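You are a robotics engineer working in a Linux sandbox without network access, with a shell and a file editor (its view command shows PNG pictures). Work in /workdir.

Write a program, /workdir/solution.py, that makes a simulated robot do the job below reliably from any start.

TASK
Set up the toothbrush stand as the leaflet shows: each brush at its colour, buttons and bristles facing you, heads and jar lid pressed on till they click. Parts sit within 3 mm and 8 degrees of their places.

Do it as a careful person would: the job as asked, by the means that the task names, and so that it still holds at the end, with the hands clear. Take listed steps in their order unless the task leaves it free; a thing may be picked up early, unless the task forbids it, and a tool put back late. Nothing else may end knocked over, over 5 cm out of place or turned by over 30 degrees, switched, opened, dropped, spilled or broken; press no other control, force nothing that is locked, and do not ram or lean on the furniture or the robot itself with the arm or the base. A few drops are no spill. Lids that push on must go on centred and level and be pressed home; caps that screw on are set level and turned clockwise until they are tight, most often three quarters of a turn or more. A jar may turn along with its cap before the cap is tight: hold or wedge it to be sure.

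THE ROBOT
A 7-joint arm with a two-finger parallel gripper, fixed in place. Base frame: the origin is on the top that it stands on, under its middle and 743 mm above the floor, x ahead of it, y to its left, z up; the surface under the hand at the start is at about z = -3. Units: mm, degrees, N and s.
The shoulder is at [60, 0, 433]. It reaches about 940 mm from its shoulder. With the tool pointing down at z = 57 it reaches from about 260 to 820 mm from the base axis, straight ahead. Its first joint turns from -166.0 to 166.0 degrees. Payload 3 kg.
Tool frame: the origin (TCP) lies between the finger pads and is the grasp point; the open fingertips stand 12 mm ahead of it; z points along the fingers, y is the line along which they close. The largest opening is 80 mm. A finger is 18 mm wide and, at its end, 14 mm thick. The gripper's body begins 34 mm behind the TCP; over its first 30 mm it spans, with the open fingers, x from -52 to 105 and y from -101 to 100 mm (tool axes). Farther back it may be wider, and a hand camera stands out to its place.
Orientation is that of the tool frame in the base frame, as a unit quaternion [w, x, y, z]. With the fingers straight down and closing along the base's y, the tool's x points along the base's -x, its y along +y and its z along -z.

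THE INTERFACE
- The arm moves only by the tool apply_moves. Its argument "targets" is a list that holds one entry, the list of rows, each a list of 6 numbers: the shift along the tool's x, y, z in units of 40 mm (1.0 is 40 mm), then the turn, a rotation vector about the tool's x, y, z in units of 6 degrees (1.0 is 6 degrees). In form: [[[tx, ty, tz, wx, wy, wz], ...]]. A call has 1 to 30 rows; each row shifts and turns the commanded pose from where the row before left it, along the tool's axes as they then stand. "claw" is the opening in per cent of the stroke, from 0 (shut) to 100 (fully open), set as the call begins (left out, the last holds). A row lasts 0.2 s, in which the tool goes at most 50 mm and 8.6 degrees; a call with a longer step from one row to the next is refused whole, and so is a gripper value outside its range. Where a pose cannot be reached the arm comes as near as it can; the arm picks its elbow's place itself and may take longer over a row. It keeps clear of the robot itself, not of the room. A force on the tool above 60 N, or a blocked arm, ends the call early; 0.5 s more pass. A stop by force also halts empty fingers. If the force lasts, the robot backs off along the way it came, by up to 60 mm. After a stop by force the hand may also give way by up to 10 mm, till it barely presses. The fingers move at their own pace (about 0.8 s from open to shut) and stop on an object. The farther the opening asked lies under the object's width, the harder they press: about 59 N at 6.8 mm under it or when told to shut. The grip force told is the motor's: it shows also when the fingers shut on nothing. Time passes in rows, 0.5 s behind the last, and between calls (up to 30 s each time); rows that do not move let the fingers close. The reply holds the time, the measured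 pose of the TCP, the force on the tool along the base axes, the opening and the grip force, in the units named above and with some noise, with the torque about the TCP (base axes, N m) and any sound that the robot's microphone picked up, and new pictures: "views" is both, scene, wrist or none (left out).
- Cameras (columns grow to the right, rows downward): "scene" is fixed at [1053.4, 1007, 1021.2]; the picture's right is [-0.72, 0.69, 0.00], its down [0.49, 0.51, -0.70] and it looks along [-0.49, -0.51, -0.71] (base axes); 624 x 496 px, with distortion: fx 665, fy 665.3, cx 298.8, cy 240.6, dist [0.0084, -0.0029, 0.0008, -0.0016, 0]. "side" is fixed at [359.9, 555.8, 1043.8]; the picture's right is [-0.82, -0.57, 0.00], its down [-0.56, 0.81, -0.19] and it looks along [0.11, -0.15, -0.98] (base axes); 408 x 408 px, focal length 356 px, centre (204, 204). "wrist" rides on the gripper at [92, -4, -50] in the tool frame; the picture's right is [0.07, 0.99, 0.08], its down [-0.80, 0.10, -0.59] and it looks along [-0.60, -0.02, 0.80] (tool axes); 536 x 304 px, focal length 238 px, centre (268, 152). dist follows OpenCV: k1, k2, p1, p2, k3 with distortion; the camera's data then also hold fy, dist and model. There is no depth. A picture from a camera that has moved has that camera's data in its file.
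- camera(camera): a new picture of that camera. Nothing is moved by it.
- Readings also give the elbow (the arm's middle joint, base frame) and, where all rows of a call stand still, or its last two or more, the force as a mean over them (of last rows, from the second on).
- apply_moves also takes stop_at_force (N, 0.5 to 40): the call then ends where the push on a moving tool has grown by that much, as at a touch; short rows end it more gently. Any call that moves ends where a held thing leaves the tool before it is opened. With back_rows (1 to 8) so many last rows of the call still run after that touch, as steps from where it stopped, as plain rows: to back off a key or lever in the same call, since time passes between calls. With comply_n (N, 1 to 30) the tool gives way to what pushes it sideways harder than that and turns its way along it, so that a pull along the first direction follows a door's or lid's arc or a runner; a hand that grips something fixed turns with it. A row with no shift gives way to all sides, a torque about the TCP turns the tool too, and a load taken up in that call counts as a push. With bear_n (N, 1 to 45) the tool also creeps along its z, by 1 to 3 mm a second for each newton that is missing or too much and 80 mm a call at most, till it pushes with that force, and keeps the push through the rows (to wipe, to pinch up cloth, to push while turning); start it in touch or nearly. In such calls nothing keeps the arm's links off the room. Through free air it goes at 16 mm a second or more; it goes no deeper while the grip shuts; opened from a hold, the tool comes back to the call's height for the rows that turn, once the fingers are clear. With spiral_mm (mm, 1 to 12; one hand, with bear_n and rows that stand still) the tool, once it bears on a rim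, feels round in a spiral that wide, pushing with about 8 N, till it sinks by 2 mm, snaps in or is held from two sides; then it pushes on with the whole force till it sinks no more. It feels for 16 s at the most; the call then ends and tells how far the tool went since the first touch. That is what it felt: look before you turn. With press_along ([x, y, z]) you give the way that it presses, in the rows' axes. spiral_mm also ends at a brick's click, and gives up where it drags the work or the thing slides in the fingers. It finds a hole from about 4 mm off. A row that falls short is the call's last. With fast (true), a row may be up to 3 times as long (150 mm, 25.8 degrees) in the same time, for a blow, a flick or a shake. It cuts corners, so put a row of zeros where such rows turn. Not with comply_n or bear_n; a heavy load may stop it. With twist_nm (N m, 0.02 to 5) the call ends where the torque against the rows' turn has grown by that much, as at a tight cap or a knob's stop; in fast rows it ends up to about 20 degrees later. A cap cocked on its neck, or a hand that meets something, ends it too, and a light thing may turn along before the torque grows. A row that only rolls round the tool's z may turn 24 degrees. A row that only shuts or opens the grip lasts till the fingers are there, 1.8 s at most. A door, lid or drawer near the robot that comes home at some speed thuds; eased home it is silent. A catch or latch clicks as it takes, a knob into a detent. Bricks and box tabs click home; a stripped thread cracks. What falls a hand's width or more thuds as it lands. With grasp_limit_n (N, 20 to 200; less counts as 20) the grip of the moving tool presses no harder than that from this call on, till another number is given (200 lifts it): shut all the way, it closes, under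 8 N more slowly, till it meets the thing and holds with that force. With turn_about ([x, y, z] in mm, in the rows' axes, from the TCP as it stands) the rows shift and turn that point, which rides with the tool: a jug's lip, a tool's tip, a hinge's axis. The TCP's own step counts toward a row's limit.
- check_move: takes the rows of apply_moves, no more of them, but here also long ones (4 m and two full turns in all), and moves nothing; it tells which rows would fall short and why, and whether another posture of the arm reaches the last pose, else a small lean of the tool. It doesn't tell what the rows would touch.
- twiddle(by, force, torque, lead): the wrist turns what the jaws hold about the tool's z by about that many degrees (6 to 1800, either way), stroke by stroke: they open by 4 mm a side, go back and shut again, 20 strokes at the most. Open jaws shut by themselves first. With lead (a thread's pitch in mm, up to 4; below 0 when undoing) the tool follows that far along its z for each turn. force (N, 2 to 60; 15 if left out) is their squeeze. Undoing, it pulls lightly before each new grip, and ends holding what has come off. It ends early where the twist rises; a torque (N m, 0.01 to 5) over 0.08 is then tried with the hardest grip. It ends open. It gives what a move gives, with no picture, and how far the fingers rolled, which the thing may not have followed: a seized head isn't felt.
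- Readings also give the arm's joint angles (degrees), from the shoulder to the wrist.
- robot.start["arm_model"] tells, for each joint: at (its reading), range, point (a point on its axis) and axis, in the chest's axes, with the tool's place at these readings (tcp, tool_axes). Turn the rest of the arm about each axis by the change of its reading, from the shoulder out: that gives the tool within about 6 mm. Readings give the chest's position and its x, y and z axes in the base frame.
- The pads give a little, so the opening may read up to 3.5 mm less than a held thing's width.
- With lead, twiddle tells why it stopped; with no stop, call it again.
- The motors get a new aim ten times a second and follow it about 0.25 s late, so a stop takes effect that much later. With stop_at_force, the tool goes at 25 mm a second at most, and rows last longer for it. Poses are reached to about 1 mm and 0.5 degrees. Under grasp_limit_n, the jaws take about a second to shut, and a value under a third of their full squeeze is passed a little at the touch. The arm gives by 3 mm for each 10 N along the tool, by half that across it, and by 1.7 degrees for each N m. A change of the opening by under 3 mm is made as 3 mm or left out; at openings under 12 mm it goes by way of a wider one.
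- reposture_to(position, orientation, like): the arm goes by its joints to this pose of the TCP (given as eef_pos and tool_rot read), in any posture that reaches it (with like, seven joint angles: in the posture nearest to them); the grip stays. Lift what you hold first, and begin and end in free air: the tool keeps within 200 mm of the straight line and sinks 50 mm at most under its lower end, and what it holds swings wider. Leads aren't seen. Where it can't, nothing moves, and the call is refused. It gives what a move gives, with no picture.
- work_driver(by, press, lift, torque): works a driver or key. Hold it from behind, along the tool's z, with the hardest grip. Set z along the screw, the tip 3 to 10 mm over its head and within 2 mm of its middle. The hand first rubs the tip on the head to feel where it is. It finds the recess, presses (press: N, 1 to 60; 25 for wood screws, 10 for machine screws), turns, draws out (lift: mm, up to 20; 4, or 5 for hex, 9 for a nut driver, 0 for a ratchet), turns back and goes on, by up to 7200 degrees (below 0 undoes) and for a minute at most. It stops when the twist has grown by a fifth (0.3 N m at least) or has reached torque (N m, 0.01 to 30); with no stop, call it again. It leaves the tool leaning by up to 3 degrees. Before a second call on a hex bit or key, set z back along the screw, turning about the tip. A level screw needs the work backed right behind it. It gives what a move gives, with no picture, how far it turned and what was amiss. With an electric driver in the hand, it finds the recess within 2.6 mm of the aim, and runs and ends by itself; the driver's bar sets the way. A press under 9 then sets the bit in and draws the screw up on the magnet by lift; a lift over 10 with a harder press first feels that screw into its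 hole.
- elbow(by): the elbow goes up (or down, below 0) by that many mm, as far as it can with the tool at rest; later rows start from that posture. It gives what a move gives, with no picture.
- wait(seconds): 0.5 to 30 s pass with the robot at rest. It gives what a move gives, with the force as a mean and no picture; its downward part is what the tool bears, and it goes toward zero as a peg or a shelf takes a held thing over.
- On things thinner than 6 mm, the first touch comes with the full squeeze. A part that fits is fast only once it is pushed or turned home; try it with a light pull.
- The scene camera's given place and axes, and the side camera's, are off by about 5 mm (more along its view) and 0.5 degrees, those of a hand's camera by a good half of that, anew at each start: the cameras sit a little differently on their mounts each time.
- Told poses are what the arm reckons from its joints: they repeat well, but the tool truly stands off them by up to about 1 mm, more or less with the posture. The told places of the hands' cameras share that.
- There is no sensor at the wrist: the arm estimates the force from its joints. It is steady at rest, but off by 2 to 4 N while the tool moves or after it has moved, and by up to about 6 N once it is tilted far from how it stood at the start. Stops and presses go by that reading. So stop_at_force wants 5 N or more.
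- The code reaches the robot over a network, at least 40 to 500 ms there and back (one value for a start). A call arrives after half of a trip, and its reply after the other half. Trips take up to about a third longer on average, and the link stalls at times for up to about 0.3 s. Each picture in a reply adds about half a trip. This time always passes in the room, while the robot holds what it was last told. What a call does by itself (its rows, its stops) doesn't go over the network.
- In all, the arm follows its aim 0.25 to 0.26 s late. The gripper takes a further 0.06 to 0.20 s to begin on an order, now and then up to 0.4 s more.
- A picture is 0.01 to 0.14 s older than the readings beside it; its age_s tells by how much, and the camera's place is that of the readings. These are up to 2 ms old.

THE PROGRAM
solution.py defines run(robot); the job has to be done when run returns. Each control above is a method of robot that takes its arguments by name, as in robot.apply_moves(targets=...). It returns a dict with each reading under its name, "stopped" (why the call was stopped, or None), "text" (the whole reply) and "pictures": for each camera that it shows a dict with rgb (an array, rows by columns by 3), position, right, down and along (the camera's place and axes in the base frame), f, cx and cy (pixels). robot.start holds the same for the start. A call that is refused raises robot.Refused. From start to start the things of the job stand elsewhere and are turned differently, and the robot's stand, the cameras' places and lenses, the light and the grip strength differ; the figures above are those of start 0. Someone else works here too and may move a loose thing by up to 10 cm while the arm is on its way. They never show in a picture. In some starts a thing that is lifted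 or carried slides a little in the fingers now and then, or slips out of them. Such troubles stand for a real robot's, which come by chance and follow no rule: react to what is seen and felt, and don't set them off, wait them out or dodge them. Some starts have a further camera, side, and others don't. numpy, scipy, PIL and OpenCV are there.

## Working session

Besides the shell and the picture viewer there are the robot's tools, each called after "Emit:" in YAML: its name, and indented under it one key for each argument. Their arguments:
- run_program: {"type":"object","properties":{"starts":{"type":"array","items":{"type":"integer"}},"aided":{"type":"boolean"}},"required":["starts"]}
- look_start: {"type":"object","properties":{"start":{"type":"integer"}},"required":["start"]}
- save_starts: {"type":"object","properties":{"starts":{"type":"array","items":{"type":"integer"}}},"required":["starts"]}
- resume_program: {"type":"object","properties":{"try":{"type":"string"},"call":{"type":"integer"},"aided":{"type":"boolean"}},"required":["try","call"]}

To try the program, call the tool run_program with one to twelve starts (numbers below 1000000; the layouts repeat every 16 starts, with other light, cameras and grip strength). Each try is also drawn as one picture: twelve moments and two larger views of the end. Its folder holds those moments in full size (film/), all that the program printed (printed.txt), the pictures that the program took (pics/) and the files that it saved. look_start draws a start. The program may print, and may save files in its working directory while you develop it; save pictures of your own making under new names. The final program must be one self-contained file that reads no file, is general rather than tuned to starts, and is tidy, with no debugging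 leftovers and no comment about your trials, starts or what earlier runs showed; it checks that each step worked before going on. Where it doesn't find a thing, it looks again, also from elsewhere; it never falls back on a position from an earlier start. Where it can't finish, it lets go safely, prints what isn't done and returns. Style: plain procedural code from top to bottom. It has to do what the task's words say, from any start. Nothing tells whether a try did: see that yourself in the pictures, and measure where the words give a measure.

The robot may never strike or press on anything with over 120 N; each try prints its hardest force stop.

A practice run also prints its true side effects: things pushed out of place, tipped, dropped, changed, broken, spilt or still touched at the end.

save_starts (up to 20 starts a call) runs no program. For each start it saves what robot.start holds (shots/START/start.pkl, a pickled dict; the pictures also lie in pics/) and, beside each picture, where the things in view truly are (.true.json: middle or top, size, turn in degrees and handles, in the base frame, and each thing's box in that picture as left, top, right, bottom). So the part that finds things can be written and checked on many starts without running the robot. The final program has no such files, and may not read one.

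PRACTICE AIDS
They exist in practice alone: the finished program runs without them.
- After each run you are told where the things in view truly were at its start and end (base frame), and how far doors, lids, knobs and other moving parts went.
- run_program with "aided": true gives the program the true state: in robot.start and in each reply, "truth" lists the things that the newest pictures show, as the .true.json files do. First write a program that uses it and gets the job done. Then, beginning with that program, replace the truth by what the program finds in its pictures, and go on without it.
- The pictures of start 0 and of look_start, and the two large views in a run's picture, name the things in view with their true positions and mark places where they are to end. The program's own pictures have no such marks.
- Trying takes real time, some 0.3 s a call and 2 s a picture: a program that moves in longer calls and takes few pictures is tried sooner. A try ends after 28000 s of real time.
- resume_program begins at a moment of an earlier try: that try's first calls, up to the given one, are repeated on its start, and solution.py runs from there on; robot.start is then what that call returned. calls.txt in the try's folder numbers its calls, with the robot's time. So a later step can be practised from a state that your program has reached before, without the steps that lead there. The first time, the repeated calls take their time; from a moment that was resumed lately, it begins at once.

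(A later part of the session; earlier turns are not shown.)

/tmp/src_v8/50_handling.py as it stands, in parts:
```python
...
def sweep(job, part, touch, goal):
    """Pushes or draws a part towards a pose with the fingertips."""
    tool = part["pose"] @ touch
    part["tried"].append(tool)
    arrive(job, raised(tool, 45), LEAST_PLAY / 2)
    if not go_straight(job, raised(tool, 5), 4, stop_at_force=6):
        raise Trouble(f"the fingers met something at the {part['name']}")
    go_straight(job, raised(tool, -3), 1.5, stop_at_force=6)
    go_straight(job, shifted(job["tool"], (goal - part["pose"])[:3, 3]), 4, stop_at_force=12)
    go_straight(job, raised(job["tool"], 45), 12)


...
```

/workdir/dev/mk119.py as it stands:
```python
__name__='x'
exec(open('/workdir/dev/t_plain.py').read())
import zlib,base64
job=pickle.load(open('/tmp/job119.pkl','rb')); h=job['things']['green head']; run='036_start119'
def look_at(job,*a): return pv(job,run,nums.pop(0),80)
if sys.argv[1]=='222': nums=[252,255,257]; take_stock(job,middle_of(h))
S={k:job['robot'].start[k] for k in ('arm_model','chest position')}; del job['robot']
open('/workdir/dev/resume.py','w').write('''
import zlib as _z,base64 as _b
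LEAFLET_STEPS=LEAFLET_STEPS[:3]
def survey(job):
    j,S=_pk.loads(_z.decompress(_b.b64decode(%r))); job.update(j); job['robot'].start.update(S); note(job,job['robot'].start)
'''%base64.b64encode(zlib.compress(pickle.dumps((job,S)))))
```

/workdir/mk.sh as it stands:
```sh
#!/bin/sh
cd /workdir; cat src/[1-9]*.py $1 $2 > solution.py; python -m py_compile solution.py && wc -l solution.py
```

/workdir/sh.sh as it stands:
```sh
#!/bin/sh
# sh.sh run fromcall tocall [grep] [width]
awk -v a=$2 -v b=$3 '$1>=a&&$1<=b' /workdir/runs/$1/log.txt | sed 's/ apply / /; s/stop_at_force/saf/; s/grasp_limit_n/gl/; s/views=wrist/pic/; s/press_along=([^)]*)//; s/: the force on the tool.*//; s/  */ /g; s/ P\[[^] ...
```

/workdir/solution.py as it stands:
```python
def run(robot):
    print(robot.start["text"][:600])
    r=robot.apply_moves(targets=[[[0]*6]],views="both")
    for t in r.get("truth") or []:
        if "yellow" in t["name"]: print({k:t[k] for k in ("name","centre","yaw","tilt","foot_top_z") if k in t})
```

```bash
cd /workdir && ./sh.sh 040_start119 0 260 "/plan|sweep |/sweep|bear_n=4 |!!|saf=8|again (green|red) head" 200 | head -70
```

```text
 2 /plan -> (sweep green head T[-19.7 -4.4 53.3 s156.1 l70.2] P[628.0 235.4 5.1 y1.2 t91.1]) TRUE[575 282 -3 y-147 t91] 23s
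 2 sweep green head T[-19.7 -4.4 53.3 s156.1 l70.2] P[628.0 235.4 5.1 y1.2 t91.1] P[588.3 248.9 5.1 y1.2 t91.1]
 6 . n15 saf=8 bear_n=4 p[580.2 293.6 24.3] F[1.6 0.7 0.2] gap4.0 g0 stopped in row 7
 7 /sweep -> None TRUE[583 280 -3 y-147 t91]
 13 again red head (v1 v2 v3) -> (0.83 P[645.4 104.1 7.9 y97.1 t0.1]) TRUE[648 105 8 y94 t0]
 13 again green head (v1 v2 v3) -> (0.83 P[596.7 247.0 5.0 y-6.7 t91.2]) TRUE[583 280 -3 y-147 t91]
 15 /plan -> (sweep green head P[-21.2 -2.0 11.5 y147.0 t59.0] P[624.9 237.7 5.0 y-6.7 t91.2]) TRUE[583 280 -3 y-147 t91] 21s
 15 sweep green head P[-21.2 -2.0 11.5 y147.0 t59.0] P[624.9 237.7 5.0 y-6.7 t91.2] P[596.5 247.2 5.0 y-6.7 t91.2]
 19 . n12 saf=8 bear_n=4 p[619.9 249.4 20.5] F[-0.4 0.6 1.6] gap3.1 g0 
 20 /sweep -> None TRUE[577 277 -5 y17 t94]
 27 again red head (v5 v6 v7) -> (0.79 P[645.2 103.8 7.8 y95.9 t0.2]) TRUE[648 105 8 y94 t0]
 27 again green head (v5 v6 v7) -> (0.79 P[587.8 242.0 5.1 y16.6 t92.0]) TRUE[577 277 -5 y17 t94]
 30 /plan -> (sweep green head P[-1.4 -20.7 23.0 y-151.8 t85.0] P[618.0 238.2 5.1 y17.1 t92.0]) TRUE[577 277 -5 y17 t94] 22s
 30 sweep green head P[-1.4 -20.7 23.0 y-151.8 t85.0] P[618.0 238.2 5.1 y17.1 t92.0] P[588.1 241.1 5.1 y17.1 t92.0]
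 34 . n11 saf=8 bear_n=4 p[606.6 259.1 17.3] F[0.9 1.1 0.8] gap4.4 g0 
 35 /sweep -> None TRUE[579 278 -5 y13 t94]
 41 again red head (v9 v10 v11) -> (0.80 P[645.1 104.0 7.9 y95.1 t0.2]) TRUE[648 105 8 y94 t0]
 41 again green head (v9 v10 v11) -> (0.82 P[586.2 242.3 5.9 y12.5 t92.9]) TRUE[579 278 -5 y13 t94]
 43 /plan -> (sweep green head P[0.4 -25.5 51.4 y-147.9 t102.1] P[616.2 236.0 5.9 y12.9 t92.9]) TRUE[579 278 -5 y13 t94] 18s
 43 sweep green head P[0.4 -25.5 51.4 y-147.9 t102.1] P[616.2 236.0 5.9 y12.9 t92.9] P[586.6 241.1 5.9 y12.9 t92.9]
 47 . n12 saf=8 p[578.1 292.6 27.1] F[1. 2. 2.7] gap3.7 g1 stopped in row 4
 48 /sweep -> None TRUE[579 277 -5 y13 t94]
 55 again red head (v13 v14 v15) -> (0.78 P[645.0 103.8 7.8 y94.9 t0.2]) TRUE[648 105 8 y94 t0]
 55 again green head (v13 v14 v15) -> (0.82 P[586.1 241.9 5.9 y12.4 t93.3]) TRUE[579 277 -5 y13 t94]
 65 !! Trouble('the red head slipped out of the fingers')
 73 again green head (v18 v19 v20) -> (0.79 P[586.2 242.0 5.8 y12.9 t93.5]) TRUE[579 277 -5 y13 t94]
 76 /plan -> (aside red head P[0.5 -12.9 65.0 y92.8 t97.5] P[624.0 -144.0 -1.0 y0.0 t0.0]) TRUE[619 92 4 y-121 t94] 3s
 79 again red head (v22) -> (0.58 P[589.4 109.3 14.7 y-121.3 t90.5]) TRUE[619 92 4 y-121 t94]
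 99 again red head (v24 v25 v26) -> (0.09 P[624.4 -144.7 -2.3 y134.7 t0.3]) TRUE[590 -115 -3 y-61 t91]
 101 /plan -> (aside red head P[12.0 -5.4 54.2 y-7.2 t75.0] P[609.1 -177.7 5.2 y22.9 t91.0]) TRUE[590 -115 -3 y-61 t91] 8s
 124 again red head (v30 v31 v32) -> (0.92 P[607.7 -179.0 5.2 y28.9 t91.9]) TRUE[599 -145 -3 y-173 t91]
 126 /plan -> (aside red head P[10.5 -5.2 63.3 y172.9 t90.0] P[600.0 -144.0 -1.0 y-120.0 t0.0]) TRUE[599 -145 -3 y-173 t91] 5s
 150 again red head (v36 v37 v38) -> (0.81 P[599.4 -145.2 -1.9 y-123.5 t0.1]) TRUE[599 -144 -1 y-129 t0]
 173 /plan -> (sweep green head P[-10.7 -19.1 82.0 y-150.5 t96.1] P[609.7 207.3 5.8 y12.0 t93.5]) TRUE[579 277 -5 y13 t94] 22s
 173 sweep green head P[-10.7 -19.1 82.0 y-150.5 t96.1] P[609.7 207.3 5.8 y12.0 t93.5] P[586.1 242.0 5.8 y12.0 t93.5]
 175 !! Trouble('the fingers met something at the green head')
 184 again green head (v44 v45 v46) -> (0.83 P[586.2 241.9 6.0 y12.2 t93.1]) TRUE[579 277 -5 y13 t94]
 186 /plan -> (sweep green head T[-15.1 -26.0 73.4 s-111.3 l71.7] P[616.1 223.0 6.0 y12.4 t93.1]) TRUE[579 277 -5 y13 t94] 27s
 186 sweep green head T[-15.1 -26.0 73.4 s-111.3 l71.7] P[616.1 223.0 6.0 y12.4 t93.1] P[585.9 242.5 6.0 y12.4 t93.1]
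 190 . n14 saf=8 p[584.3 292.5 24.5] F[-1.4 0.8 3.1] gap4.2 g0 
 191 /sweep -> None TRUE[599 267 -3 y-159 t91]
 197 again green head (v48 v49 v50) -> (0.28 P[590.7 243.2 5.2 y-38.4 t93.7]) TRUE[599 267 -3 y-159 t91]
 199 /plan -> (aside green head P[-12.7 -3.5 66.7 y-2.8 t105.0] P[672.0 168.0 8.4 y90.0 t0.0]) TRUE[599 267 -3 y-159 t91] 3s
 222 again green head (v54 v55 v56) -> (0.89 P[670.7 161.5 6.9 y88.5 t0.4]) TRUE[673 162 8 y88 t0]
 249 again red head (v61 v62 v63) -> (0.76 P[470.5 226.1 130.9 y128.1 t0.6]) TRUE[473 228 132 y127 t0]
 249 again green head (v61 v62 v63) -> (0.85 P[403.0 315.0 130.4 y126.1 t0.4]) TRUE[405 317 132 y126 t0]
```

```bash
cd /workdir && ./sh.sh 040_start119 2 7 "^ *[0-9]+ \." 150;  ./sh.sh 040_start119 16 20 "^ *[0-9]+ \." 150; ./sh.sh 040_start119 31 35 "^ *[0-9]+ \." 150; ./sh.sh 040_start119 44 48 "^ *[0-9]+ \." 150; ./sh.sh 040_start119 174 176 "^ *[0-9]+ \." 150; ./sh.sh 040_start119 187 191 "^ *[0-9]+ \." 150;  ./sh.sh 040_start119 76 95 . 170
```

```text
 2 . n1 pic p[564.8 270.9 204.8] F[-0.4 -0.1 0.3] gap80.1 g0 q[ 34 24 -7 123 38 34 73] =v0
 3 . n29 claw=5.00 p[567.1 298.7 68.7] F[ 1.1 -0.2 0.9] gap4.2 g0 
 4 . n11 saf=6 p[568.5 298.6 29.1] F[ 1.6 0. -0.6] gap4.2 g0 
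 5 . n7 saf=6 p[568. 298.7 24.6] F[1.3 0.9 1.3] gap4.2 g0 stopped in row 7
 6 . n15 saf=8 bear_n=4 p[580.2 293.6 24.3] F[1.6 0.7 0.2] gap4.0 g0 stopped in row 7
 7 . n5 p[580.2 294.2 70.2] F[ 2.3 1. -1. ] gap4.2 g0 
 16 . n13 claw=5.00 p[592.1 258.1 71. ] F[0.4 0.7 1.8] gap3.1 g0 
 17 . n12 saf=6 p[591.8 258. 30.4] F[0.7 0.1 0.9] gap3.1 g0 
 18 . n6 saf=6 p[592.7 259. 25.4] F[1. 0.6 2.6] gap3.1 g0 stopped in row 6
 19 . n12 saf=8 bear_n=4 p[619.9 249.4 20.5] F[-0.4 0.6 1.6] gap3.1 g0 
 20 . n5 p[618.4 249.8 65.3] F[0.7 0.8 1.9] gap3.1 g0 
 31 . n16 claw=5.00 p[577.8 263.1 69.2] F[ 1.4 -0.6 0.9] gap4.4 g0 
 32 . n11 saf=6 p[579.2 263.7 30.1] F[0.9 1.2 1.4] gap4.4 g0 
 33 . n7 saf=6 p[579.8 263.3 27. ] F[ 0.8 -0.8 1.8] gap4.4 g0 stopped in row 5
 34 . n11 saf=8 bear_n=4 p[606.6 259.1 17.3] F[0.9 1.1 0.8] gap4.4 g0 
 35 . n5 p[607.4 259.2 63.1] F[1.4 0.7 0.6] gap4.4 g0 
 44 . n27 claw=5.00 p[573. 292.8 73.8] F[1.5 0.6 0.7] gap3.7 g0 
 45 . n12 saf=6 p[574.1 292.3 33.7] F[0.8 0.3 0.3] gap3.7 g0 
 46 . n7 saf=6 p[574.8 292.3 27.2] F[1.1 1.5 4.7] gap3.5 g0 
 47 . n12 saf=8 p[578.1 292.6 27.1] F[1. 2. 2.7] gap3.7 g1 stopped in row 4
 48 . n5 p[578.3 291.4 70.7] F[1. 0. 0.3] gap3.7 g0 
 174 . n12 claw=5.00 p[557.1 321.3 63.4] F[0.7 0.3 0.4] gap4.0 g0 
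 175 . n11 saf=6 p[558.4 320.1 25.9] F[0.6 0.2 0.6] gap4.0 g0 stopped in row 11
 176 . n3 p[558.4 320.1 25.9] F[0.9 0.2 0.2] gap4.0 g0 
 187 . n28 claw=5.00 p[553. 311.3 71.5] F[ 1.5 0.9 -0.2] gap4.4 g0 
 188 . n11 saf=6 p[553.7 312.1 32.2] F[1. 1.2 0. ] gap4.4 g0 
 189 . n7 saf=6 p[554. 312.1 23.5] F[0.7 0.6 1. ] gap4.4 g0 
 190 . n14 saf=8 p[584.3 292.5 24.5] F[-1.4 0.8 3.1] gap4.2 g0 
 191 . n5 p[584.1 292. 68.8] F[0.5 1.1 0.8] gap4.4 g0 
 76 . n1 pic p[605.5 88.9 215.4] F[0.7 1.5 0.9] gap80.1 g0 q[ 27 20 -18 130 49 28 83] =v21
 76 fit red head (v21) P[588.2 109.3 14.7 y-120.9 t90.5] -> P[587.9 109.2 14.7 y-120.5 t90.5] 0.68 TRUE[619 92 4 y-121 t94]
 76 /size_up -> (v21 True) TRUE[619 92 4 y-121 t94]
 76 plan red head P[587.9 109.2 14.7 y-120.5 t90.5]
 76 aside_move red head P[587.9 109.2 14.7 y-120.5 t90.5] -> (0.39 P[0.5 -12.9 65.0 y92.8 t97.5] P[624.0 -144.0 -1.0 y0.0 t0.0]) TRUE[619 92 4 y-121 t94] 2s
 76 /plan -> (aside red head P[0.5 -12.9 65.0 y92.8 t97.5] P[624.0 -144.0 -1.0 y0.0 t0.0]) TRUE[619 92 4 y-121 t94] 3s
 76 pick_up red head P[0.5 -12.9 65.0 y92.8 t97.5] v21 P[587.9 109.2 14.7 y-120.5 t90.5]
 77 . n30 claw=22.37 p[639.7 77.7 75.9] F[1.2 0.3 1.6] gap18.3 g0 
 78 . n5 claw=22.37 p[644.5 76.1 54.1] F[1.2 0.4 0.7] gap18.3 g0 
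 79 . n1 pic p[644.7 76.2 54.2] F[0.9 0.3 0.5] gap18.3 g0 q[ -11 50 17 107 -17 32 -133] =v22
 79 fit red head (v22) P[587.9 109.2 14.7 y-120.5 t90.5] -> P[589.4 109.3 14.7 y-121.3 t90.5] 0.65 TRUE[619 92 4 y-121 t94]
 79 again red head (v22) -> (0.58 P[589.4 109.3 14.7 y-121.3 t90.5]) TRUE[619 92 4 y-121 t94]
 79 fit red head (v21 v22) P[589.4 109.3 14.7 y-121.3 t90.5] -> P[588.0 109.4 15.3 y-120.8 t91.8] 0.66 TRUE[619 92 4 y-121 t94]
 80 . n2 p[644.4 76.4 40.4] F[0.5 0.8 0.4] gap18.3 g0 
 81 . n10 saf=7 p[644.3 76.4 24.7] F[0.4 0.5 0.7] gap18.3 g0 
 82 . n3 claw=0.00 gl=200 p[644.2 76.3 24.6] F[-0.1 0.6 0.7] gap8.8 g32 
 83 . n1 p[644.2 76.3 24.6] F[-0.1 0.6 0.6] gap8.8 g32 
 84 . n5 p[644.3 76.3 53.8] F[0.7 1.4 0.2] gap8.8 g32 
 84 /pick_up -> None TRUE[619 92 34 y-121 t94]
 84 put_down P[624.0 -144.0 -1.0 y0.0 t0.0]
 85 . n30 p[ 628.9 -101.5 92.4] F[1.1 1.6 1.7] gap8.8 g32 
 86 . n9 p[ 624. -155.3 100.3] F[1.3 2.4 1.5] gap8.8 g32 
 87 . n1 pic p[ 624.4 -155.4 100.8] F[2. 2.1 1.7] gap8.8 g32 q[-38 73 7 68 50 103 34] =v23
 87 measure_grip v23
 87 fit red head (v23) P[624.1 -144.0 35.9 y0.1 t0.2] -> P[623.6 -144.0 35.9 y0.5 t0.1] 0.66 TRUE[625 -144 36 y4 t2]
 87 fit red head (v23) P[623.6 -144.0 35.9 y0.5 t0.1] -> P[623.7 -143.6 36.0 y0.5 t0.9] 0.89 TRUE[625 -144 36 y4 t2]
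 87 /measure_grip -> 0.89
 87 lower P[624.0 -144.0 -1.0 y0.0 t0.0] 11
 88 . n2 p[ 624.4 -154.3 100. ] F[3. 1.5 1.3] gap8.8 g32 
 89 . n9 saf=6 p[ 624.9 -154.6 78.3] F[2.2 1.6 0.8] gap8.8 g32 
 90 . n20 saf=6 p[ 625. -155. 63.3] F[1.7 1.1 1.6] gap8.8 g32 stopped in row 13
 90 /lower -> -0.65
 91 . n3 claw=36.13 p[ 625. -155. 63.3] F[1.8 1.1 1.7] gap28.8 g0 
 92 . n4 p[ 624.5 -154.8 98.2] F[1.2 2.1 1. ] gap28.8 g0 
 92 /put_down -> None
 92 take_stock [ 624. -144. -0.99]
 93 . n30  p[ 655.4 -211.5 213.7] F[1.5 0.3 1.7] gap80.1 g0 
 94 . n3  p[ 657.6 -217.3 225.2] F[0.6 0.6 1. ] gap80.1 g0 
 95 . n1 pic p[ 657.7 -217.3 225.3] F[0.5 0.1 0.9] gap80.1 g0 q[ -33 31 13 107 -9 43 -120] =v24
```

```bash
cd /workdir && cp /tmp/src_v8/50_handling.py src/50_handling.py && sed -i 's/4, stop_at_force=12)/4, stop_at_force=9)/' src/50_handling.py && diff -r /tmp/src_v8 src; python dev/mk119.py 208 && ./mk.sh dev/resume.py dev/hook.py
```

```text
diff -r /tmp/src_v8/10_shapes.py src/10_shapes.py
30c30
< MOST_TRIES, MOST_TROUBLES = 12, 18    # so many tries at one part, or setbacks in all, before giving up
---
> MOST_TRIES, MOST_TROUBLES = 24, 24    # so many tries at one part, or setbacks in all, before giving up
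diff -r /tmp/src_v8/20_arm.py src/20_arm.py
98a99,104
> def room_under_hand(job, tools):
>     """How high the hand's body is over the floor and the leaflet. Coming from above, it cannot get under either."""
>     leaflet, points = job["things"]["leaflet"], carry_all(tools, job["hand"]["cloud"][::3])
>     return (points[..., 2] - skyline_of(job, carry(leaflet["pose"], leaflet["cloud"]), 12)[cells(points)]).min(axis=1)
> 
> 
diff -r /tmp/src_v8/45_plan.py src/45_plan.py
85,86c85
<     fingers, body = (above_floor(job, carry_all(tools, points)).min(axis=1)
<                      for points in (corners, job["hand"]["cloud"][::3]))
---
>     fingers, body = above_floor(job, carry_all(tools, corners)).min(axis=1), room_under_hand(job, tools)
106c105,108
<     """The hold or touch that suits both a part's present pose and one of some goals: its ease, itself and the goal."""
---
>     """The hold that suits a part's present pose and one of some goals, or the touch that suits them all.
> 
>     Gives its ease, itself and the goal; with a touch, the first goal.
>     """
118a121
>                 score = score.min(axis=0, keepdims=True) if touches else score
220c223
<             goals.append((gain + ease_in_place(job, part, goal), unit(shifts[end]), goal))
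---
>             goals.append((gain + ease_in_place(job, part, goal), shifts[end:0:-2]))
222c225
<     for gain, way, goal in sorted(goals, key=lambda entry: -entry[0]):
---
>     for gain, shifts in sorted(goals, key=lambda entry: -entry[0]):
224c227,228
<             ease, touch, _ = best_move(job, part, [goal], touches_of(part, way))
---
>             passed = [shifted(part["pose"], shift) for shift in shifts]
>             ease, touch, goal = best_move(job, part, passed, touches_of(part, unit(shifts[0])))
diff -r /tmp/src_v8/50_handling.py src/50_handling.py
113c113
<     go_straight(job, shifted(job["tool"], (goal - part["pose"])[:3, 3]), 4, stop_at_force=12)
---
>     go_straight(job, shifted(job["tool"], (goal - part["pose"])[:3, 3]), 4, stop_at_force=9)
2187 solution.py
```

Emit:
resume_program:
  try: "036_start119"
  call: 207
  aided: true

```text
start 119: the program ran to its end; ended at 772 s after 91 calls; force stops 0; side effects: none; picture: runs/041_start119/film.png
truly, at the start (base frame, mm): toothbrush stand middle [466.0, 294.0, 17.0], turned 121.0 degrees; white brush rail middle [267.0, 476.0, 16.0], turned 35.0 degrees; red toothbrush handle middle [568.0, 117.0, 75.0], turned -47.0 degrees; red toothbrush head middle [648.0, 105.0, 43.0], turned 94.0 degrees; yellow toothbrush handle middle [601.0, 74.0, 75.0], turned -69.0 degrees; yellow toothbrush head middle [734.0, 40.0, 43.0], turned 120.0 degrees; green toothbrush handle middle [668.0, -10.0, 75.0], turned 116.0 degrees; green toothbrush head middle [610.0, 151.0, 43.0], turned 123.0 degrees; blue toothbrush handle middle [635.0, 32.0, 75.0], turned -101.0 degrees; blue toothbrush head middle [689.0, 105.0, 43.0], turned 124.0 degrees; teal rinsing cup middle [167.0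, 587.0, 43.0], turned -117.0 degrees; pink toothpaste tube middle [202.0, 525.0, 61.0], turned -113.0 degrees; orange sand timer middle [242.0, 628.0, 42.0], turned -166.0 degrees; white floss pick jar middle [251.0, 560.0, 28.0], turned -74.0 degrees; bamboo jar lid middle [289.0, 653.0, 16.0], turned -175.0 degrees; brush stand leaflet middle [319.0, 66.0, 132.0], turned 127.0 degrees
truly, at the end (base frame, mm): toothbrush stand middle [466.0, 294.0, 17.0], turned 121.0 degrees; white brush rail middle [436.0, 277.0, 23.0], turned 121.0 degrees; red toothbrush handle middle [477.0, 204.0, 82.0], turned 121.0 degrees; red toothbrush head middle [478.0, 205.0, 167.0], turned 118.0 degrees; yellow toothbrush handle middle [447.0, 252.0, 82.0], turned 121.0 degrees; yellow toothbrush head middle [449.0, 253.0, 167.0], turned 121.0 degrees; green toothbrush handle middle [419.0, 300.0, 82.0], turned 118.0 degrees; green toothbrush head middle [421.0, 301.0, 167.0], turned 119.0 degrees; blue toothbrush handle middle [392.0, 347.0, 82.0], turned 118.0 degrees; blue toothbrush head middle [394.0, 348.0, 167.0], turned 121.0 degrees; teal rinsing cup middle [167.0, 587.0, 43.0], turned -117.0 degrees; pink toothpaste tube middle [202.0, 525.0, 61.0], turned -113.0 degrees; orange sand timer middle [242.0, 628.0, 42.0], turned -166.0 degrees; white floss pick jar middle [251.0, 560.0, 28.0], turned -74.0 degrees; bamboo jar lid middle [289.0, 653.0, 16.0], turned -175.0 degrees; brush stand leaflet middle [319.0, 66.0, 132.0], turned 127.0 degrees
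Not fitted: cup, tube, timer, jar, lid
WORST xy,z,yaw,tilt [511.7  33.3  54.    1. ] cup [511.7   5.6   0.    0. ] tube [382.6   5.6  54.    0. ] timer [375.5   5.6   0.    0. ] jar [262.4   5.6   0.    0. ] lid [100.5  33.3   0.    0. ]
calls 91 pics 21 cpu 43
```

```bash
cd /workdir && rm -rf /tmp/src_v9 && cp -r src /tmp/src_v9 && ./mk.sh && python dev/lint.py; grep -c "dev hook\|base64\|truth" solution.py
```

```text
2093 solution.py
unused ['run']
work UNDEFINED {'trouble'}
run UNDEFINED {'trouble'}
0 long
0
```

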